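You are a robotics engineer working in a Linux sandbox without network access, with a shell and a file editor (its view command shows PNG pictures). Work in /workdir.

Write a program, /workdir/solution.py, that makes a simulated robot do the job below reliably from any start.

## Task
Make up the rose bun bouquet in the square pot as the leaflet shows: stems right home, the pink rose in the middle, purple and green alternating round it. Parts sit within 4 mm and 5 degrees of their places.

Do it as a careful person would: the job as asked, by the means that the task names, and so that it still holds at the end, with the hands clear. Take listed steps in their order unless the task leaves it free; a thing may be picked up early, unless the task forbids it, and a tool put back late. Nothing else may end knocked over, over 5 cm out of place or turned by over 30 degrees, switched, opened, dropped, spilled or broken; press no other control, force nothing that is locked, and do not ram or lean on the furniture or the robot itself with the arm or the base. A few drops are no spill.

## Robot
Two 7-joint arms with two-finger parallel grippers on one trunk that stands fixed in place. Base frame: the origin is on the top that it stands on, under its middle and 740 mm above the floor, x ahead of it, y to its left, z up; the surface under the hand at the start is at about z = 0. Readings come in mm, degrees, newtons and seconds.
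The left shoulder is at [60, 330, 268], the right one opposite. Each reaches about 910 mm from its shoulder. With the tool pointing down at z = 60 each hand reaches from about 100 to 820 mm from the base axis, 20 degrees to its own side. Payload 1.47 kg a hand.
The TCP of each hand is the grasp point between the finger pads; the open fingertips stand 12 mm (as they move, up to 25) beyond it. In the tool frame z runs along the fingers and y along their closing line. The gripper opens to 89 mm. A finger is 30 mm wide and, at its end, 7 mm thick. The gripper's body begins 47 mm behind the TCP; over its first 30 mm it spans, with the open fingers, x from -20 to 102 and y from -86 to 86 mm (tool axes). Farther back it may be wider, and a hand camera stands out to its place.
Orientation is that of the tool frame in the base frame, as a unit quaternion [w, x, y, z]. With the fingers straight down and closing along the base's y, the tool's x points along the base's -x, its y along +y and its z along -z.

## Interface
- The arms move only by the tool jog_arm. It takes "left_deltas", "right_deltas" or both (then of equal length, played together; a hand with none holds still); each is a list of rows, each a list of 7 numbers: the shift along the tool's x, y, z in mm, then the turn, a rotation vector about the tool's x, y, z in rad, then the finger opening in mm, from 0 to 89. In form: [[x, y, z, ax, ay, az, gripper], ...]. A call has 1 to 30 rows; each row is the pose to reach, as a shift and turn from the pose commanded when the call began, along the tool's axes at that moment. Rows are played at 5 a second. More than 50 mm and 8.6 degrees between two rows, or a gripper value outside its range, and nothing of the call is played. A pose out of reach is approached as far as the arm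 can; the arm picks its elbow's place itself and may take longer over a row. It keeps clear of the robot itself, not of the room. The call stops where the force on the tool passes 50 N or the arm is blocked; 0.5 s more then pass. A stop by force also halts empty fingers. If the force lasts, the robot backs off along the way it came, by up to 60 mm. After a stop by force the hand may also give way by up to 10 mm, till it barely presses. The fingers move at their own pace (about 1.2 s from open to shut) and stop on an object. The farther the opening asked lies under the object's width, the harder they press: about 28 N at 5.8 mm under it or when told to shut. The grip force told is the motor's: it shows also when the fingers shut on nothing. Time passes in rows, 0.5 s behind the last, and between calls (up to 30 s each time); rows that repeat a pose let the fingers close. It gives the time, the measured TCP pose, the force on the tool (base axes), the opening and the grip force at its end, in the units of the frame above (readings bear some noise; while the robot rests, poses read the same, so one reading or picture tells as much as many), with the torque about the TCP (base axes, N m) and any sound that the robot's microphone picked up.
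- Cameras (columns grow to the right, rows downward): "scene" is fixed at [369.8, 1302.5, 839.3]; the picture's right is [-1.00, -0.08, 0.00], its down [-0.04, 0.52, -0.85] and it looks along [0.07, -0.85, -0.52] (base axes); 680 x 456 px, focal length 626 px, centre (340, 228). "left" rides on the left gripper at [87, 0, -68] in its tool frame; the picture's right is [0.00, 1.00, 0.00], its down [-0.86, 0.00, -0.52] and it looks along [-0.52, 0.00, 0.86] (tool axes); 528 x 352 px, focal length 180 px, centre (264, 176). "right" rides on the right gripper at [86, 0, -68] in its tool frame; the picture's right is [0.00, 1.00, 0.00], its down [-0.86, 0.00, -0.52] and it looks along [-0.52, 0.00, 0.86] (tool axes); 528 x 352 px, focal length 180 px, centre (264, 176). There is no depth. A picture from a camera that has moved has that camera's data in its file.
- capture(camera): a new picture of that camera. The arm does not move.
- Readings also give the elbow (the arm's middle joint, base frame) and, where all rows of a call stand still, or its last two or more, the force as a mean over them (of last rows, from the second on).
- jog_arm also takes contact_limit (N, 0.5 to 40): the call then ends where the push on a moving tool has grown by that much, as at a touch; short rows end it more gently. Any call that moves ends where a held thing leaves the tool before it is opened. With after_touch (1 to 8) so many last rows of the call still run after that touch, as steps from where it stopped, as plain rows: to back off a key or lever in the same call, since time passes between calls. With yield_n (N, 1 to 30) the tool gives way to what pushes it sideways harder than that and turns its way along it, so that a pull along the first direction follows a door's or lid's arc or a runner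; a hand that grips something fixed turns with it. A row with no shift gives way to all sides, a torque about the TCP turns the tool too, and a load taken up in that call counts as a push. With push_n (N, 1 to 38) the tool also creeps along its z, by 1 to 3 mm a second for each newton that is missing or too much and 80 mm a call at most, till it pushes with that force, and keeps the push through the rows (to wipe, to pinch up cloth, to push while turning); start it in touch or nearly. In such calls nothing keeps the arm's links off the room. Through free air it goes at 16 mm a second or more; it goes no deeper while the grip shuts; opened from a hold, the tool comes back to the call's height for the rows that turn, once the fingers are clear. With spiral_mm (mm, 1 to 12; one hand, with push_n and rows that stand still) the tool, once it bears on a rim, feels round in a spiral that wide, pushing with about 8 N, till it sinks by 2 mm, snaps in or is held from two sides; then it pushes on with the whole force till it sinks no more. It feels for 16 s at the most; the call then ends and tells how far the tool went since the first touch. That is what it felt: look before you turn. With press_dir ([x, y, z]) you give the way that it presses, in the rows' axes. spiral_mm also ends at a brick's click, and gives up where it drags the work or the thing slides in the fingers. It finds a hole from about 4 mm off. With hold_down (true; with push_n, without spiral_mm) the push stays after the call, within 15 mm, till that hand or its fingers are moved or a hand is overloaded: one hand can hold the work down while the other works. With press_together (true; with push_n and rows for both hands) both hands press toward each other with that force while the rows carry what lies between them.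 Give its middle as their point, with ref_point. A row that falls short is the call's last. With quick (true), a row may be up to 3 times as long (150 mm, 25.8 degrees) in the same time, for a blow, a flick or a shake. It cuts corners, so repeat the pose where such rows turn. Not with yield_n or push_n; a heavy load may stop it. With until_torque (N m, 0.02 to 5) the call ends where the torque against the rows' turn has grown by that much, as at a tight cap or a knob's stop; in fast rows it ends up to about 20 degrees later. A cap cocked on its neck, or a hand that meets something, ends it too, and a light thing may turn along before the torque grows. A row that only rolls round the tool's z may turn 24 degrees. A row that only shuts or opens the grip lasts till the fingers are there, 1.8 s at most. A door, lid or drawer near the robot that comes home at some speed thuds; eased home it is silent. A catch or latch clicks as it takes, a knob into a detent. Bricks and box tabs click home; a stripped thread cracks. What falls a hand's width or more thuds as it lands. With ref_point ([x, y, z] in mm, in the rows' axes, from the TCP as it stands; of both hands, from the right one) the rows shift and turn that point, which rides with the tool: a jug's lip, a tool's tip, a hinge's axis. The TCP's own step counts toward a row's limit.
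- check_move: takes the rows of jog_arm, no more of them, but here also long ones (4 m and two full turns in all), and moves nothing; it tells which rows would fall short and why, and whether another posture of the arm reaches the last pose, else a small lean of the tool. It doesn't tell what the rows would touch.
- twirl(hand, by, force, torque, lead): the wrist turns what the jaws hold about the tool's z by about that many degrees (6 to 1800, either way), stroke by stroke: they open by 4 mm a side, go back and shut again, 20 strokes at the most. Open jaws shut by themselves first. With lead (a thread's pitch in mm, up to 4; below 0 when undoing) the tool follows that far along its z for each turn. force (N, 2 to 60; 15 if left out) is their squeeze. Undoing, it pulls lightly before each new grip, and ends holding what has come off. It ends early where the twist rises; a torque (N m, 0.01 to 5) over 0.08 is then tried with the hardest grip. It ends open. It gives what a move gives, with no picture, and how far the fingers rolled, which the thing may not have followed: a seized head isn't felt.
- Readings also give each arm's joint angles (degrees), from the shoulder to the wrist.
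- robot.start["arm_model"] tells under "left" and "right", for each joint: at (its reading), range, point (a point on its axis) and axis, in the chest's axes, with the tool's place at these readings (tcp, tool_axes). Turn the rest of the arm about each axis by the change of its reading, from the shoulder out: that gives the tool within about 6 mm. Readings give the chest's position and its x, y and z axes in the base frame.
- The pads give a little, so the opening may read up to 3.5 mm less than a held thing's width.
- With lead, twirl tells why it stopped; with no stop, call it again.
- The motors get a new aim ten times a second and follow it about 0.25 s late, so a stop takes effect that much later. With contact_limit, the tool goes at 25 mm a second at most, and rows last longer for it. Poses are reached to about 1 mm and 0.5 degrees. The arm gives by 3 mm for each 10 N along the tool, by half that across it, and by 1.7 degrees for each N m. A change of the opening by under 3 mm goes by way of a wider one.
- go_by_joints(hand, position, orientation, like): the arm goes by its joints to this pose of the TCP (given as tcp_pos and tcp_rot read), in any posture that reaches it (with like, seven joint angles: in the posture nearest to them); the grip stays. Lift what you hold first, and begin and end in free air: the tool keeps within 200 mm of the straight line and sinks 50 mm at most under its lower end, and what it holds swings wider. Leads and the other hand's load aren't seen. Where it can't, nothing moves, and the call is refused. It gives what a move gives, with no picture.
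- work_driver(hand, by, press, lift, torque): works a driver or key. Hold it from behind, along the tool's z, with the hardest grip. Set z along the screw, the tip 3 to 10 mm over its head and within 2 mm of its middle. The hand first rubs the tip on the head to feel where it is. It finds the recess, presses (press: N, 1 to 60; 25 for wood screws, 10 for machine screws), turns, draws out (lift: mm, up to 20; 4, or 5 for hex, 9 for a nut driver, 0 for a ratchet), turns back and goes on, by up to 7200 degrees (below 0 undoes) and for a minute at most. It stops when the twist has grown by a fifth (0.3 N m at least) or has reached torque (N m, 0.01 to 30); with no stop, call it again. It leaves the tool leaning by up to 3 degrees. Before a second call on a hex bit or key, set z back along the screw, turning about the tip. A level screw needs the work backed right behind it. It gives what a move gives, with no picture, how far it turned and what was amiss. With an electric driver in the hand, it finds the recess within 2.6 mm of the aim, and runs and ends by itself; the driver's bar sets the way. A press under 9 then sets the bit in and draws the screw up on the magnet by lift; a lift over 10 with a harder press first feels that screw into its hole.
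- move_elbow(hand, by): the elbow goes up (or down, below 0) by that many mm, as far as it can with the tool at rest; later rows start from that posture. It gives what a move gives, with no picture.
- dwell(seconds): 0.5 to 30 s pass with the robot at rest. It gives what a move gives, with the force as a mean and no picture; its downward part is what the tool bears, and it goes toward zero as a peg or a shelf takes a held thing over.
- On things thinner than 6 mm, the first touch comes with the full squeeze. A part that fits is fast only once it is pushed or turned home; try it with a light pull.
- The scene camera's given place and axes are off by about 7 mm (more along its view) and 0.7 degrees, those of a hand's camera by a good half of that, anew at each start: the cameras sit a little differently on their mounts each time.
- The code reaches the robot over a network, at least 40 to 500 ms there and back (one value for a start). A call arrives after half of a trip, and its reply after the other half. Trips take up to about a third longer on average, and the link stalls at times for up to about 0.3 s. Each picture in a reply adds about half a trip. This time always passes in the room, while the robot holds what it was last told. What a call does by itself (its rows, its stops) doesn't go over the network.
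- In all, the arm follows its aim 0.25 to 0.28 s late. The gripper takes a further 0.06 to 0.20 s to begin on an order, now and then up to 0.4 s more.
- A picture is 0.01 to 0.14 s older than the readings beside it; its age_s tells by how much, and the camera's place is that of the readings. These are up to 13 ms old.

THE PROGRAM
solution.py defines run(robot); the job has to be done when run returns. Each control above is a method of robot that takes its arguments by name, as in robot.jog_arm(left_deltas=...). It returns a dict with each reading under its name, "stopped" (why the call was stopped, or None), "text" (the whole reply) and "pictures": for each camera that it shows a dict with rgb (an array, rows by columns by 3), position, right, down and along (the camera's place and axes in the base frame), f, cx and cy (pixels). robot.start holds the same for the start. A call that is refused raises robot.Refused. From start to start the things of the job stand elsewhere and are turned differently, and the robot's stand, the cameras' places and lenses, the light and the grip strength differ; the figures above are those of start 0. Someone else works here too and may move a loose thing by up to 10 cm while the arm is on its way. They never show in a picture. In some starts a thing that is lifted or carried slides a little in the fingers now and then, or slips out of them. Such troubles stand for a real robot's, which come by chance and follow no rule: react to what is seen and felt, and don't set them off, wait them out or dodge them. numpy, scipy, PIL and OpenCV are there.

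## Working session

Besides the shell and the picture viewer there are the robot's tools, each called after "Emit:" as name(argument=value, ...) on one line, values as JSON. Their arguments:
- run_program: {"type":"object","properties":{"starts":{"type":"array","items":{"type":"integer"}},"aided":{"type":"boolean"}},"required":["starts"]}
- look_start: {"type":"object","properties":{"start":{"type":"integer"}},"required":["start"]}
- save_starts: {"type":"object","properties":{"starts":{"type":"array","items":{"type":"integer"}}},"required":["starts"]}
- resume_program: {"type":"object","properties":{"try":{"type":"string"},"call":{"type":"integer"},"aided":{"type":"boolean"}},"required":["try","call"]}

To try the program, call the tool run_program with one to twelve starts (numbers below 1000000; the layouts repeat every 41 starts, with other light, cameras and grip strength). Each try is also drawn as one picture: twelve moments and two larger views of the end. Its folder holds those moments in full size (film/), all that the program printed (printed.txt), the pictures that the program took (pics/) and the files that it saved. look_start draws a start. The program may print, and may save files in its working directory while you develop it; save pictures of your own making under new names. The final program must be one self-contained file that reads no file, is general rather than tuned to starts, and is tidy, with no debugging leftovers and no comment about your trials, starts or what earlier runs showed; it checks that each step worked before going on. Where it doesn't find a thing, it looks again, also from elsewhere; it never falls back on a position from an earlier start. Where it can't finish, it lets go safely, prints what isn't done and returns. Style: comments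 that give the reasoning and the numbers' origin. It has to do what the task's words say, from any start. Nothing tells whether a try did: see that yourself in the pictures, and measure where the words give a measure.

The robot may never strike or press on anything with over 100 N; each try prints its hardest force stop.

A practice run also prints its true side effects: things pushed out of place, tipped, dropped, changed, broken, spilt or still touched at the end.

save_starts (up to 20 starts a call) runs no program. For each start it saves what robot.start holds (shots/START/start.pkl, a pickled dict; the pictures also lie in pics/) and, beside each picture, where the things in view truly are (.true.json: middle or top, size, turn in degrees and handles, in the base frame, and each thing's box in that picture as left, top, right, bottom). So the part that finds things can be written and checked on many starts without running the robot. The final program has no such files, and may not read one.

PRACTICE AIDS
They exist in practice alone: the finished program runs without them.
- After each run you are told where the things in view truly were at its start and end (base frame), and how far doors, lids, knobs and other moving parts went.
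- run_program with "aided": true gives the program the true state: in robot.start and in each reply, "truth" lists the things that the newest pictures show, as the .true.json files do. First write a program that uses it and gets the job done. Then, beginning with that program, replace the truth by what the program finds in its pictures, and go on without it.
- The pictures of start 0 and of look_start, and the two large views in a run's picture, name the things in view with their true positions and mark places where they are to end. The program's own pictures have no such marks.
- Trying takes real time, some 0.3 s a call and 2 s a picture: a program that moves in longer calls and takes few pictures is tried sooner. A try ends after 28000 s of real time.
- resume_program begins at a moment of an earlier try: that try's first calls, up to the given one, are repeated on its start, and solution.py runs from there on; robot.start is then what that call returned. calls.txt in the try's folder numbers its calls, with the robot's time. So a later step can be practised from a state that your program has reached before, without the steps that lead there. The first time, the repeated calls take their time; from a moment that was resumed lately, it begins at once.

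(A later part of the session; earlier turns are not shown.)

```bash
cd /workdir; grep -v '  pic' runs/025_start64/trace.txt | cut -c1-220 | grep -B32 -A12 'PRINT Setback'
```

```text
[215]     fit stem 2 A 0.94/362 moved [ 0.3  0.5 -0.2] 2.6 err [-0.2  0.1 -0.5] tilt 77.2/78
[215] plan_transfer -> stem [542.5 627.6  23.9] cost 7.0 left 35/53 open 71 direct 0.8s
[215] pick 
[220]     fit stem 1 S 0.95/147 moved [-0.3  0.3 -0. ] 0.3 err [-0.3  0.4 -0.5] tilt 77.3/78
[221]    jog_arm left [545.6, 612.9, 33.8] F [0.6, -0.8, -0.6] w 70.8 0.0 
[222]     fit stem 1 S 0.96/226 moved [ 0.1  0.2 -0.1] 0.1 err [-0.1  0.3 -0.5] tilt 77.3/78
[225]     fit stem 1 H 0.96/223 moved [-0.2  0.6 -0.6] 0.5 err [-0.1  0.2 -0.7] tilt 77.7/78
[225] fit 
[228]     fit stem 1 H 0.91/215 moved [-2.3  3.4  0.1] 1.5 err [-2.4  5.3  0.8] tilt 23.3/22
[228]     fit holder 1 S 0.81/91 moved [ 0.7 -0.5 -0. ] 1.2 err [-0.  -0.5 -0.3] tilt 0.0/0
[228] insert 
[230]    jog_arm left [355.7, 93.0, 207.8] F [-0.6, 0.4, 0.0] w 54.5 27.4 
[231]     fit stem 1 H 0.79/163 moved [-0.2  0.4  0.1] 0.2 err [-3.6  5.6  0.8] tilt 22.6/22
[231]     fit holder 1 S 0.77/222 moved [0.6 1.1 0.3] 0.3 err [-0.1  1.1 -0. ] tilt 0.0/0
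[233]    jog_arm left [357.4, 95.9, 196.2] F [0.9, -0.5, 1.1] w 54.5 28.4 ['stopped in row 4 (left hand): touch']
[236]    jog_arm left [356.3, 98.3, 196.9] F [-0.4, -0.5, 0.4] w 54.5 28.1 ['stopped in row 5 (left hand): touch']
[239]    jog_arm left [359.5, 94.1, 195.6] F [0.0, 0.4, -0.9] w 54.5 28.2 ['stopped in row 4 (left hand): touch']
[246]     fit holder 2 S 0.95/379 moved [-0.2  0.6  0.1] 0.2 err [-1.   0.5 -0.2] tilt 0.1/0
[246]     fit holder 2 S 0.95/379 moved [-0.2  0.6  0.1] 0.2 err [-1.   0.5 -0.2] tilt 0.1/0
[246] insert 
[248]    jog_arm left [339.9, 98.5, 208.8] F [-0.3, 0.4, 0.5] w 54.5 28.1 
[249]     fit stem 1 H 0.84/163 moved [ 0.4 -0.   0.1] 1.5 err [6.9 1.7 0.1] tilt 23.0/22
[251]    jog_arm left [341.1, 102.9, 197.5] F [-0.4, 0.1, 0.5] w 54.5 27.8 ['stopped in row 4 (left hand): touch']
[254]    jog_arm left [344.5, 103.7, 197.8] F [-0.6, -0.6, 0.3] w 54.5 28.0 ['stopped in row 5 (left hand): touch']
[257]    jog_arm left [341.3, 113.4, 167.3] F [-0.1, 0.3, 0.7] w 54.5 27.6 ['stopped in row 16 (left hand): touch']
[258]    jog_arm left [341.9, 112.3, 165.9] F [-0.6, -3.2, 10.8] w 54.5 28.0 
[260] inspect 
[265]     fit holder 2 S 0.88/288 moved [ 0.9  0.7 -0.2] 0.2 err [-0.1  0.2 -0.5] tilt 0.1/0
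[265]     fit stem 2 A 0.00/112 moved [0. 0. 0.] 0.0 err [25.2  7.1 13.3] tilt 22.5/45
[269]     fit holder 4 S 0.77/680 moved [-0.2 -0.4  0.3] 0.2 err [-0.2 -0.1  0. ] tilt 0.1/0
[269]     fit stem 4 A 0.13/253 moved [-7.   2.1 -5.3] 13.2 err [14.9  0.1  5.3] tilt 9.5/45
[269]     fit stem 4 A 0.13/253 moved [-7.   2.1 -5.3] 13.2 err [14.9  0.1  5.3] tilt 9.5/45
[269] PRINT Setback: the stem is not in its place.
[308] survey -> 14 views, walls 2, missing [] hol*[369. 179. 141.] pot*[369. 179.  50.] ste*[382. 235. 154.] ste*[313. 192. 154.] ste*[425. 166. 154.] ste[319. 108. 128.] gre[ 242. -136.   27.] gre[122.  45.  18.] pur[30
[308] inspect 
[314]     fit holder 2 S 0.95/296 moved [ 0.6  0.7 -0.1] 0.1 err [-0.4 -0.2 -0.4] tilt 0.1/0
[314]     fit holder 2 A 0.94/299 moved [ 0.   0.  -0.3] 0.4 err [-0.3 -0.1 -0.6] tilt 0.4/0
[314]     fit stem 2 A 0.94/95 moved [-0.6  0.7 -2.1] 2.1 err [ 0.1 -0.1 -1.5] tilt 23.5/22
[314]     fit stem 2 A 0.98/101 moved [ 0.4 -0.1 -0.5] 2.1 err [ 0.3 -2.1 -0.3] tilt 22.2/22
[314]     fit stem 2 A 1.00/143 moved [ 0.9  0.5 -1.1] 3.2 err [-1.4 -0.5 -0.5] tilt 23.6/22
[318]     fit holder 2 S 0.95/307 moved [0.5 0.2 0.3] 0.2 err [ 0.1  0.  -0. ] tilt 0.2/0
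[318]     fit stem 2 A 0.77/179 moved [-0.4  0.1 -0.5] 2.0 err [ 1.1 -0.5  0. ] tilt 23.4/22
[318]     fit holder 2 A 0.96/309 moved [-0.  -0.   0.6] 0.4 err [ 0.1 -0.   0.3] tilt 0.4/0
[318]     fit stem 2 A 0.94/82 moved [-0.4  0.5 -1.4] 2.9 err [-1.3  0.6 -1.9] tilt 19.7/22
[318]     fit stem 2 A 1.00/74 moved [ 0.9  0.3 -0.9] 2.7 err [-1.2 -0.7 -0.2] tilt 23.9/22
```

View /workdir/runs/025_start44/film.png

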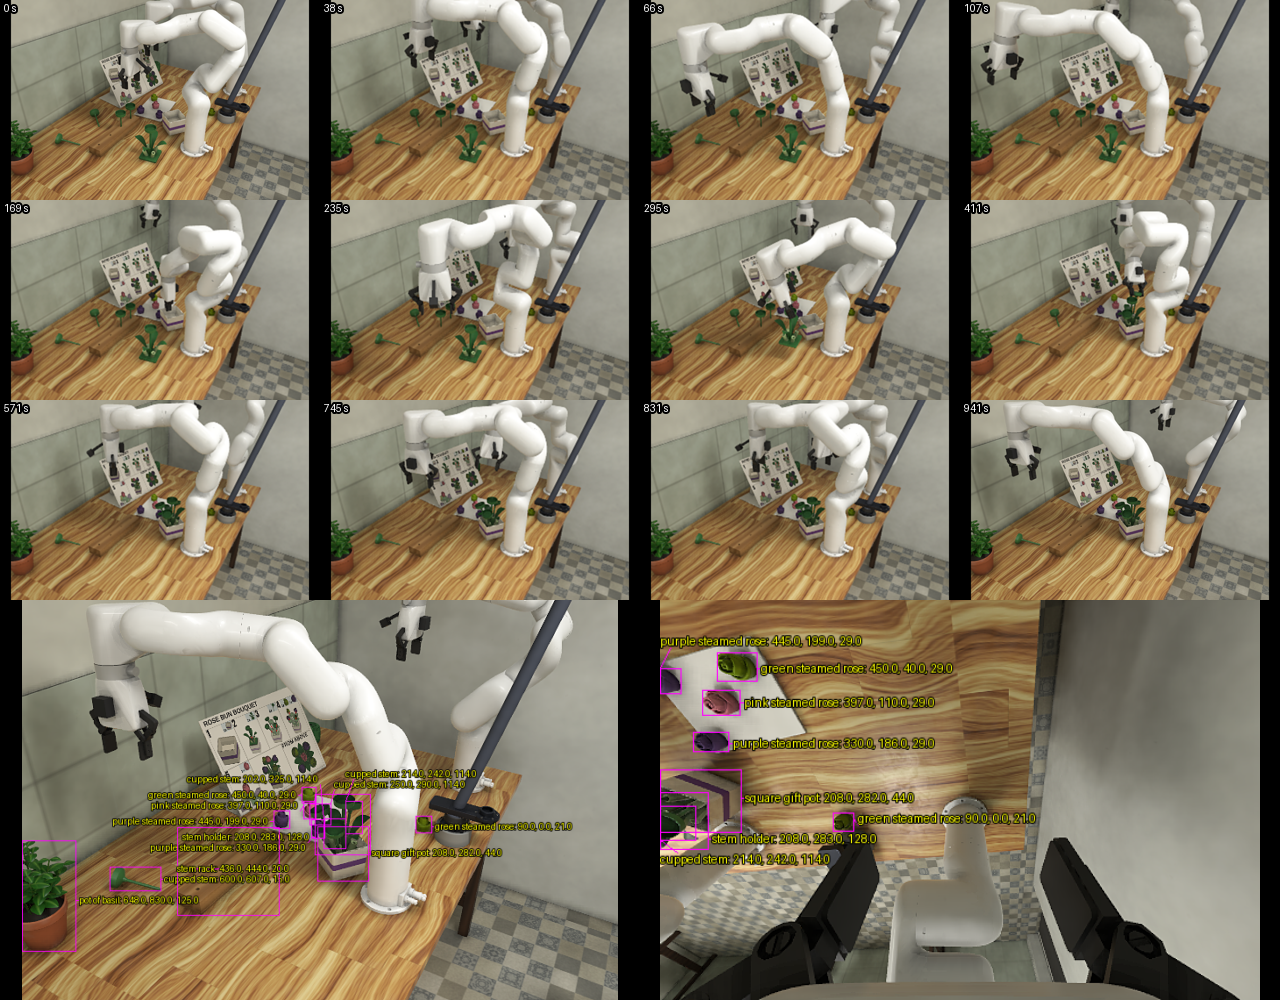

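```bash
cd /workdir && wc -l src/*.py && cat src/m_job.py
```

```text
   119 src/a_head.py
    99 src/b_solids.py
   206 src/c_parts.py
   155 src/d_arm.py
   317 src/e_view.py
   252 src/f_find.py
   241 src/g_stock.py
   285 src/h_hand.py
   215 src/j_room.py
   195 src/k_plan.py
   381 src/m_job.py
  2465 total
# ------------------------------------------------------------------ the job

# The task allows 4 mm; the pictures measure to about 1 mm.
TOLERANCE = 3.0
MOST_SETBACKS, MOST_IN_A_ROW, MOST_TRANSFERS = 30, 12, 70


class Job:
    def __init__(self, robot):
        self.room = Room(robot)
        self.pot_slid = False

    @property
    def stock(self):
        return self.room.stock

    def next_step(self):
        """The leaflet's first step that is not done: the name of the part wanted, and its places."""
        stock = self.stock
        if not stock.begun:
            return "holder", [Place(pot, IN_POT) for pot in stock.named("pot")]
        stems = [stock.taken(seat) for seat in STEM_SEATS]
        if not all(stems):
            return "stem", [Place(stock.holder, seat) for seat, stem in zip(STEM_SEATS, stems) if not stem]
        roses = [stock.taken(seat @ IN_CUP) for seat in STEM_SEATS]
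        for colour in ("green", "purple"):
            # Colours alternate: the next cup must not have this one, nor the opposite cup the other.
            places = [Place(stems[k], IN_CUP) for k in range(4) if not roses[k] and all(
                (rose.colour == colour) == ((k - i) % 2 == 0) for i, rose in enumerate(roses) if rose)]
            if places:
                return colour + " rose", places
        return None if stock.taken(ON_TOP) else ("pink rose", [Place(stock.holder, ON_TOP)])

    def transfer(self, name, places):
        """Fit one such part, or lay one out so that it can be fitted next."""
        room = self.room
        parts = [part for part in self.stock.named(name) if part.seat is None]
        if not parts or not places:
            raise Trouble(f"the {name if places else 'pot'} is not to be found")
        if isinstance(places[0].base, Pot):
            self.slide_pot(places[0].base)
        # One that sits badly in its place is put right before anything else.
        for part, place in product(parts, places):
            if dist(part.centre, carry(place.base.T @ place.offset, part.middle * UP)) < 35:
                parts, places = [part], [place]
                break
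        # For the first choice the other arm counts as out of the way, but for its shoulder.
        plan = plan_transfer(room, parts, places, room.hands,
                             lambda hand, *but: room.solids(*but) + hand.other.shoulder())
        if not plan.part:
            # From afar, a part may seem more hemmed in than it is.
            for part in parts:
                room.study(room.free_hand(part), part)
            raise Hitch(f"there is no way to get a {name} into its place")
        hand, part, base = plan.pick.hand, plan.part, plan.place.base
        room.make_way(hand.other, [part.centre, base.centre] + ([] if plan.rest is None else [plan.rest[:3, 3]]))
        hand.mishaps.append(part.centre)  # till it has the part
        hand.grip(OPEN)
        if isinstance(base, Pot):
            room.study(hand, base)
        room.study(hand, part)
        plan = plan_transfer(room, [part], [plan.place], [hand], lambda h, *but: (
            h.obstacles(*but) if h is hand else room.solids(*but) + hand.shoulder()))
        if not plan.part:
            raise Hitch(f"seen from close by, the {hand.name} hand cannot take the {name}")
        self.pick(part, plan.pick)
        hand.mishaps.pop()
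        if plan.rest is None:
            self.fit(hand, plan.place)
        else:
            self.lay_down(hand, plan.rest)

    def slide_pot(self, pot):
        """Get the empty pot clear of the arms' columns, where there is need and room for that."""
        room = self.room
        if self.pot_slid or not plan_slide(room, pot).hand:
            return
        room.study(room.free_hand(pot), pot)
        stroke = plan_slide(room, pot)
        if stroke.hand:
            room.make_way(stroke.hand.other, [pot.centre])
            self.take_hold(pot, stroke)
            self.pot_slid = True
            try:
                # It drags with about 8 N.
                stroke.hand.line(shifted(stroke.hand.T, stroke.way_out), 4, contact_limit=18)
            finally:
                self.let_go(stroke.hand)

    def take_hold(self, part, stroke):
        hand, grasp = stroke.hand, stroke.grasp
        hand.grip(stroke.opening)
        hand.go(stroke.q)
        entry = hand.T
        try:
            # Someone may move it up to the last moment, so it is looked at before and after the way in.
            if self.room.has_moved(part, hand.look()):
                raise Hitch(f"the {part.name} has shifted")
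            hand.reach(stroke.T, 5, contact_limit=8)
            if self.room.has_moved(part, hand.look()):
                raise Hitch(f"the {part.name} has shifted")
            hand.grip(grasp.width - part.squeeze)
            if part.roughness:
                # How wide it is depends on how its petals lie.
                if hand.squeeze < 9:
                    hand.grip(hand.opening - 3.5)
                grasp = grasp._replace(width=np.clip(hand.width, grasp.width - 4, grasp.width + 2))
            if not hand.grips(grasp):
                raise Trouble(f"the fingers shut to {hand.width:.0f} mm, which is not the {part.name}")
        except Trouble:
            hand.shunned.append(stroke.q)
            hand.grip(stroke.opening)
            hand.line(entry)
            raise
        # The fingers have centred it between them.
        off = carry(inverse(hand.T), stroke.T[:3, 3])[1]
        hand.part, hand.grasp = part, grasp._replace(T=inverse(part.T) @ hand.T @ pose([0, off, 0]))
        hand.bias = np.eye(4)

    def pick(self, part, stroke):
        hand = stroke.hand
        self.take_hold(part, stroke)
        if part.roughness:
            # The turn of its petals makes it seem up to 5 mm off; that is noted before it can slide.
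            view = hand.look()
            hand.bias = hand.grasp.T @ inverse(view.tool) @ self.fit_load(hand, view)[1].T
        hand.reach(shifted(hand.T, stroke.way_out), 12)
        self.watch_load(hand)

    def fit_load(self, hand, view):
        """The pose in which the held part should appear in the hand's own picture, and the fit to that picture."""
        T = view.tool @ inverse(hand.grasp.T) @ hand.bias
        # Held for fitting, the part lies between the camera and the fingers; held otherwise, partly behind them.
        bare = View(view.picture, view.camera, () if hand.grasp.exact else hand_outline(hand.width))
        # A long part may have swung round the line between the fingertips.
        tips, fits = view.tool @ pose((finger_tip(hand.width) - 8) * UP), []
        for swing in [0] if hand.part.roughness else sorted(range(-60, 61, 10), key=abs):
            start = tips @ pose(R=turn([0, swing * DEG, 0])) @ inverse(tips) @ T
            fits.append(self.stock.fit(hand.part, [bare], IN_FINGERS, view.tool[:3, :3], T=start, held=True))
            if fits[-1].share > 0.7:
                break
        # Seen end on, a cup fits many poses; the further one is turned, the better it has to fit.
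        return T, max(fits, key=lambda result: result.seen * result.share ** 2
                      / (1 + angle_between(result.T[:3, 2], T[:3, 2])))

    def watch_load(self, hand, least=0.0):
        """Take a picture, and see in it how the part lies in the fingers now. Returns the view.

        A shift or a turn that moves it by less than least (mm) is put down to the picture.
        """
        part, view = hand.part, hand.look()
        expected, result = self.fit_load(hand, view)
        if not hand.grips(hand.grasp) or (result.share < GOOD_SHARE and hand.grasp.exact):
            raise Trouble(f"the {part.name} has slipped")
        shift = dist(carry(result.T, part.marks), carry(expected, part.marks)).max()
        if shift > max(least, 1.6 * part.roughness) and result.share >= GOOD_SHARE:
            part.T = result.T @ inverse(hand.bias)
            hand.grasp = hand.grasp._replace(T=inverse(part.T) @ view.tool)
        return view

    def stroke_to(self, hand, place):
        stroke = plan_fit(hand, hand.part, hand.grasp, place, hand.obstacles())
        if not stroke.hand:
            raise Hitch(f"as it is held, the {hand.part.name} cannot be fitted")
        return stroke

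    def fit(self, hand, place):
        """Put the held part into its place, right home."""
        room, stock, part = self.room, self.stock, hand.part
        root = stock.holder if stock.begun else place.base
        # Stop high over the place first, to see that the pot still stands there.
        q = self.stroke_to(hand, place).q
        heights = np.array([120, 80, 40])
        q, reached = hand.arm.track(shifted(hand.arm.forward(q), np.outer(heights, UP)), np.tile(q, (3, 1)))
        hand.go_to_best(q[reached], -heights[reached])
        in_doubt = room.has_moved(root, self.watch_load(hand)) is not False
        for go in range(3):
            was = root.centre
            if in_doubt:
                room.study(hand, root)
            # One picture may raise a false alarm; it is not heeded again once two have shown that nothing moved.
            if self.insert(hand, place, root if go == 0 or dist(was, root.centre) > TOLERANCE else None):
                break
            in_doubt = True
        else:
            raise Trouble(f"the {part.name} does not go into its place")
        self.let_go(hand)
        part.checked = False
        if isinstance(part, Holder):
            part.T = root.T @ place.offset
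            stock.seat(part, np.eye(4))
            stock.seat(root, inverse(IN_POT))
        else:
            stock.seat(part, place.base.seat @ place.offset)

    def insert(self, hand, place, watched):
        """One go at the place, given up if the watched part is seen to have moved.

        Tells whether the held part is home; if not, it has been drawn back.
        """
        part, stroke = hand.part, self.stroke_to(hand, place)
        hand.go(stroke.q)
        entry = hand.T
        # The part's turn about its own axis stays as planned while the rest is corrected.
        seat = stroke.T @ inverse(stroke.grasp.T) @ pose(-part.spare * UP)
        # How far the part is from the camera is known least well, so a miss is most likely this way.
        across = unit(np.cross(stroke.T[:3, 1], seat[:3, 2]))

        def over(height, aside=0.0):
            return shifted(seat @ pose(height * UP) @ hand.grasp.T, aside * across)

        def short():
            if not hand.grips(hand.grasp):
                raise Trouble(f"the {part.name} has slipped")
            return carry(inverse(seat), part.T[:3, 3])[2]

        home = False
        try:
            if hand.line(over(part.depth + HOVER), 5, contact_limit=6):
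                return False
            view = self.watch_load(hand, 2.5)
            if watched and self.room.has_moved(watched, view):
                return False
            for aside in (0, 3, -3):
                hand.reach(over(part.depth + 6, aside))
                if not hand.line(over(-8, aside), 3, contact_limit=4):
                    return False
                if short() < max(part.depth - 8, part.spare + 1):
                    break
                hand.reach(over(part.depth + 6, aside))
            else:
                return False
            if isinstance(part, Stem) or short() > part.spare + 2:
                hand.press(-seat[:3, 2], part.push)
            home = -6 < short() < part.spare + 5
            return home
        finally:
            if not home:
                if carry(inverse(seat), part.T[:3, 3])[2] < part.depth + HOVER:
                    hand.line(over(part.depth + HOVER), 12)
                hand.line(entry, 12)

    def let_go(self, hand):
        opening, hand.part = hand.width + 9, None
        hand.grip(opening)
        hand.line(hand.T @ pose(-RETREAT * UP), 12)

    def lay_down(self, hand, rest=None):
        """Lay the held part down in that pose, or else wherever there is room."""
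        part = hand.part

        def strokes(rests, short):
            found = (plan_lay(hand, part, hand.grasp, rest, hand.obstacles(), short) for rest in rests)
            return (stroke for stroke in found if stroke.hand)

        # If the fingers reach lower than the part, they touch down first and it drops the last bit.
        # The last resort is to set it down as it hangs from fingers that point straight down.
        hanging = pose(R=np.diag([1.0, -1, -1]) @ hand.grasp.T[:3, :3].T)
        hanging = shifted(hanging, -carry(hanging, np.vstack(part.shape))[:, 2].min() * UP)
        for short, rests in ((5, part.rests), (15, part.rests), (30, part.rests), (30, [hanging])):
            stroke = cheapest(strokes([] if rest is None else [rest], short))
            if not stroke.hand:
                self.room.make_way(hand.other, [part.centre])
                stroke = cheapest(islice(strokes(resting_poses(self.room, part, rests), short), 6))
            if stroke.hand:
                break
        else:
            raise Hitch(f"there is no room to lay the {part.name} down")
        hand.go(stroke.q)
        with suppress(Trouble):
            self.watch_load(hand)
        rest = shifted(stroke.T @ inverse(stroke.grasp.T), -short * UP)
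        hand.line(shifted(rest @ hand.grasp.T, -6 * UP), 4, contact_limit=4)
        if not hand.grips(hand.grasp):
            raise Trouble(f"the {part.name} has slipped")
        self.let_go(hand)
        self.stock.put_at(part, rest)

    def inspect(self):
        """See from close by that each fitted part sits in its place; one that does not counts as loose."""
        room, stock = self.room, self.stock
        # A stem that bears a rose is judged by the rose, and the pot by the holder.
        fitted = [part for part in stock.parts if part.seat is not None and not isinstance(part, Pot)
                  and not (isinstance(part, Stem) and stock.taken(part.seat @ IN_CUP))]

        def misplaced(part, result):
            # A rose that is down in its cup is held to its place by the wall, with 2.5 mm of play,
            # and its petals make it seem up to 2.5 mm further off.
            off = carry(inverse(part.T), part.moved_to(result.T).centre) - part.middle * UP
            return (result.share < GOOD_SHARE or abs(off[2]) > TOLERANCE + part.roughness
                    or np.hypot(*off[:2]) > TOLERANCE + 2 * part.roughness or result.T[:3, 2] @ part.T[:3, 2] < 0.99)

        for _ in range(len(fitted)):
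            part = next((part for part in fitted if not part.checked), None)
            if not part:
                return
            hand = room.free_hand(part)
            # What looks amiss from two sides is looked at from two more before it is believed.
            views = []
            for _ in range(2):
                views = room.two_views(hand, part, views)
                room.measure(stock.holder, views)
                result = stock.fit(part, views, ANY_WAY)
                if not misplaced(part, result):
                    break
            else:
                result = room.seek(part, views)
                if result.share < GOOD_SHARE:
                    raise Trouble(f"the {part.name} is not in its place")
                stock.unseat(part, result.T)
                raise Hitch(f"the {part.name} does not sit right")
            part.checked = True
            # Whatever else looks disturbed in these pictures gets a look of its own.
            for other in fitted:
                if other is not part:
                    result = stock.fit(other, views, ANY_WAY)
                    if result.seen > 100:
                        other.checked = not misplaced(other, result)

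    def free_hands(self):
        """Lay down what is still held; what has slipped out has to be found again."""
        for hand in self.room.hands:
            if hand.part:
                hand.grip(hand.opening)
                if hand.grips(hand.grasp):
                    self.lay_down(hand)
                else:
                    self.stock.parts.remove(hand.part)
                    hand.part = None
                    raise Trouble(f"the {hand.name} hand has lost its load")

    def work(self):
        """Do the leaflet's steps till all are done, or the setbacks are too many."""
        stale, setbacks, in_a_row = True, 0, 0
        for _ in range(MOST_TRANSFERS):
            try:
                self.free_hands()
                if stale:
                    self.room.survey()
                    stale = False
                self.inspect()
                step = self.next_step()
                if not step:
                    return True
                self.transfer(*step)
                in_a_row = 0
            except (Trouble, ValueError, IndexError) as trouble:
                # The last two come from pictures that show nothing to compute with.
                print(f"Setback: {trouble}.")
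                setbacks, in_a_row = setbacks + 1, in_a_row + 1
                stale |= not isinstance(trouble, Hitch) or in_a_row % 3 == 0
                if setbacks == MOST_SETBACKS or in_a_row == MOST_IN_A_ROW:
                    break
        return False

    def leave(self):
        """Let go of everything and take the hands up."""
        for hand in self.room.hands:
            with suppress(Trouble):
                if hand.part and hand.grips(hand.grasp):
                    with suppress(Trouble):
                        self.lay_down(hand)
                if hand.part:
                    # There is no better place than right under the hand.
                    hand.line(shifted(hand.T, -hand.T[2, 3] * UP), contact_limit=4)
                    self.let_go(hand)
                self.room.rise(hand)

    def open_points(self):
        """The parts that have not been seen to sit in their places."""
        parts = self.stock.parts if self.stock else []
        left = {name: count - sum(part.name == name and part.seat is not None for part in parts)
                for name, count in KIT.items() if name != "pot"}
        return [f"{count} x {name}" for name, count in left.items() if count] or ["the last inspection"]


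def run(robot):
    job = Job(robot)
    done = job.work()
    job.leave()
    print("The bouquet is made up." if done else "Not done: " + ", ".join(job.open_points()) + ".")
```

```bash
cd /workdir && cat src/k_plan.py
```

```text
# ------------------------------------------------------------------ planning a transfer

# Straight moves: toward a part, up with it, and away from it; and how high over its place it stops for a last look.
APPROACH, LIFT, RETREAT, HOVER = 70.0, 90.0, 60.0, 12.0

# A straight way in and out again: the tool's pose at contact, the fingers' opening when they are
# off the part, the posture in which the way in begins, and the shift that leads out.
Stroke = namedtuple("Stroke", "cost hand grasp T opening q way_out")
NO_STROKE = Stroke(np.inf, *[None] * 6)


def cheapest(strokes):
    return min(strokes, key=lambda stroke: stroke.cost, default=NO_STROKE)


def best_stroke(hand, grasp, T, opening, legs, solids):
    """The best of the tool poses T, each with its straight legs (shift, balls, balls at its far end).

    The first leg is the way in, the second the way out; a third leads to a bend in the way in.
    """
    gap = np.where(hand.arm.in_reach(T), FAR, 0)
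    for count, (shift, balls, far_balls) in enumerate(legs):
        for share in (0, 0.12, 0.3, 0.5, 0.75, 1):
            live = gap > 2
            at = carry_balls(shifted(T, share * shift)[live], far_balls if share > 0.7 else balls)
            # The far ends are where free moves begin, and those are less exact.
            gap[live] = np.minimum(gap[live], clearance(at, solids, 15) - 5 * share ** 2 * (count < 2))
    index, q = hand.arm.postures(T[gap > 2], 3 if (gap > 2).sum() > 8 else 8)
    if not len(q):
        return NO_STROKE
    index = np.flatnonzero(gap > 2)[index]
    ends, worst = [], 0
    for shift, balls, _ in legs:
        at = q
        for share in (0, 0.5, 1):
            at, reached = hand.arm.track(shifted(T, share * shift)[index], at)
            link_gap = hand.link_clearance(at, balls, solids)
            cost = hand.cost(at) + 30 / np.maximum(link_gap, 1)
            worst = np.maximum(worst, np.where(reached & (link_gap > 8), cost, np.inf))
        ends.append(at)
    # Gaps beyond 8 mm are well over what the pictures and the arm can be off by.
    cost = worst + 12 / np.minimum(gap[index], 8)
    k = cost.argmin()
    if cost[k] == np.inf:
        return NO_STROKE
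    return Stroke(cost[k], hand, grasp, T[index[k]], opening, ends[0][k],
                  np.broadcast_to(legs[1][0], (len(T), 3))[index[k]])


def plan_pick(hand, part, grasp, solids):
    """Come in along the fingers, shut them, and lift: straight up, or from under something, back as well."""
    T = part.T @ part.symmetry @ grasp.T
    back = -T[:, :3, 2]
    held = hand_balls(grasp.width)
    loaded = np.vstack([held, carry_balls(inverse(grasp.T), part.balls)])
    if part.tilt < 35 * DEG:  # it may stand in a hole or a cup
        ways = [(18, part.T[:3, 2], 0), (9, part.T[:3, 2], 1.5)] + [(9, back, 2)] * isinstance(part, Rose)
    else:
        ways = [(18, UP, 0), (9, UP, 1.5), (9, back, 2)]
    for play, way_out, cost in ways:
        wide = hand_balls(grasp.width + play)
        stroke = best_stroke(hand, grasp, T, grasp.width + play,
                             [(APPROACH * back, wide, wide), (LIFT * way_out, held, loaded)], solids)
        if stroke.hand:
            cost += 2 * sum(dist(place, part.centre) < 30 for place in hand.mishaps)
            return stroke._replace(cost=stroke.cost + cost + grasp.cost)
    return NO_STROKE


def plan_picks(part, grasps, hands, solids):
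    """The picks that can be done; solids(hand, part) tells what is in a hand's way."""
    picks = (plan_pick(hand, part, grasp, solids(hand, part)) for hand in hands for grasp in grasps)
    return [pick for pick in picks if pick.hand]


def plan_put(hand, part, grasp, goal, way_in, solids):
    """Bring the part to the goal by way of the shifts way_in, open a little, and draw back along the fingers."""
    T = goal @ part.symmetry @ grasp.T
    held, wide = hand_balls(grasp.width), hand_balls(grasp.width + 9)
    loaded = np.vstack([held, carry_balls(inverse(grasp.T), part.balls)])
    legs = [(way_in[0], held, loaded), (-RETREAT * T[:, :3, 2], wide, wide)] + [(at, held, held) for at in way_in[1:]]
    return best_stroke(hand, grasp, T, grasp.width + 9, legs, solids)


# A place in the bouquet: the part that takes the new one up, and the new one's pose in its frame.
Place = namedtuple("Place", "base offset")
# What to do with a part: pick it so, then fit it to the place or (rest not None) lay it down so.
Plan = namedtuple("Plan", "cost part pick place rest")
NO_PLAN = Plan(np.inf, *[None] * 4)


def plan_fit(hand, part, grasp, place, solids):
    goal = place.base.T @ place.offset @ pose(part.spare * UP)
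    axis = goal[:3, 2]
    stroke = plan_put(hand, part, grasp, goal, [part.entry * axis], solids)
    if stroke.hand or axis[2] > 0.99:
        return stroke
    # Where the place leans toward something, the part comes straight down till it is just over it.
    bend = (part.depth + HOVER) * axis
    stroke = plan_put(hand, part, grasp, goal, [bend + (part.entry - part.depth - HOVER) * UP, bend], solids)
    return stroke._replace(cost=stroke.cost + 1)


def plan_lay(hand, part, grasp, rest, solids, short=5.0):
    """Laying down ends by touch, so the plan may stop short by that much."""
    return plan_put(hand, part, grasp, shifted(rest, short * UP), [LIFT * UP], solids)


def plan_slide(room, pot):
    """Slide the empty pot away from an arm's column, if a cup would come too near it for a hand to fit between.

    A hand needs 150 mm from the column's axis. The pot goes 40 mm, so it stays within 5 cm of its place.
    """
    def elbow_room(shift):
        cups = carry(shifted(pot.T, shift) @ IN_POT @ STEM_SEATS, STEM_LENGTH * UP)
        return dist(cups[:, None, :2], room.feet[:, :2]).min()

    if elbow_room(0) > 150:
        return NO_STROKE
    sides = carry(pot.T, np.vstack([np.linspace(*carry(T, [(50, -50, z), (50, 50, z)]), 8)
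                                    for T in QUARTERS for z in (15, 45, 85)]))
    solids = room.stock.solids(pot) + room.walls + MAST
    for shift in sorted(ring(40, 0, 24), key=elbow_room, reverse=True)[:7]:
        if gaps_at(np.vstack([sides + shift / 2, sides + shift]), solids).min() > 5:
            hand = min(room.hands, key=lambda hand: dist(hand.arm.foot, pot.centre))
            wide, held = hand_balls(25), hand_balls(3)
            return cheapest(best_stroke(hand, grasp, pot.T @ pot.symmetry @ grasp.T, 25,
                                        [(APPROACH * UP, wide, wide), (shift, held, held)], hand.obstacles(pot))
                            for grasp in pot.grasps)
    return NO_STROKE


def resting_poses(room, part, rests):
    """Poses in which the part could be laid down in the open, in each of these ways in turn."""
    spots = room.stock.free_spots(part, 40 if isinstance(part, Rose) else 85)
    spots = spots[np.abs(dist(spots[:, None], room.feet).min(1) - 420) < 220]
    for k in range(200 * bool(len(spots))):
        spot = spots[int(len(spots) * room.rng.uniform() ** 3)]
        yield pose(spot, turn(UP * room.rng.uniform(0, 2 * np.pi))) @ rests[k * len(rests) // 200]


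def plan_relay(room, part, picks, fits, solids):
    """Lay the part down so that it can be picked again for one of the fits (strokes), by either hand.

    Failing that, and as a last resort, it is laid anyhow in the open, from where a second such move will do it.
    """
    plans, makeshift = [], NO_PLAN
    for rest in resting_poses(room, part, part.rests) if picks else ():
        laid = part.moved_to(rest)
        second = min((fit.cost + plan_pick(fit.hand, laid, fit.grasp, solids(fit.hand, part)).cost
                      for fit in fits if room.stock.ready(laid)), default=np.inf)
        for pick in picks * bool(second < np.inf or not makeshift.part):
            put = plan_lay(pick.hand, part, pick.grasp, rest, solids(pick.hand, part))
            if put.hand:
                plan = Plan(pick.cost + put.cost + min(second, 1000), part, pick, None, rest)
                if second < np.inf:
                    plans.append(plan)
                else:
                    makeshift = plan
                break
        if len(plans) >= 6:
            break
    return min(plans, key=lambda plan: plan.cost, default=makeshift)


def plan_transfer(room, parts, places, hands, solids):
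    """The next thing to do toward getting one of the parts into one of the places.

    The hardest place goes first, while there is a choice of parts for it.
    """
    fits = [[plan_fit(hand, parts[0], grasp, place, solids(hand, *parts)) for hand in room.hands
             for grasp in parts[0].grasps if grasp.exact] for place in places]
    place, fits = max(zip(places, fits), key=lambda pair: np.nan_to_num(cheapest(pair[1]).cost, posinf=0))
    fits = sorted((fit for fit in fits if fit.cost < np.inf), key=lambda fit: fit.cost + fit.grasp.cost)
    direct = [Plan(pick.cost + fit.cost, part, pick, place, None)
              for part in parts if room.stock.ready(part)
              for fit in fits if fit.hand in hands
              for pick in [plan_pick(fit.hand, part, fit.grasp, solids(fit.hand, part))] if pick.hand]
    best = min(direct, key=lambda plan: plan.cost, default=NO_PLAN)
    # A transfer without any difficulty costs about 5.
    if best.cost < 12 or not fits:
        return best
    picks = {part: plan_picks(part, part.grasps, hands, solids) for part in parts}
    for part in sorted(parts, key=lambda part: cheapest(picks[part]).cost):
        # Where it is hemmed in or hardly in reach, a few mm or degrees may make the difference.
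        for _ in range(20):
            if cheapest(picks[part]).cost < 10:
                break
            picks[part] += plan_picks(part, [varied(grasp, room.rng) for grasp in part.grasps], hands, solids)
        relay = plan_relay(room, part, sorted(picks[part], key=lambda pick: pick.cost)[:5], fits[:3], solids)
        if relay.cost < best.cost + 3:
            return relay._replace(place=place)
    return best
```

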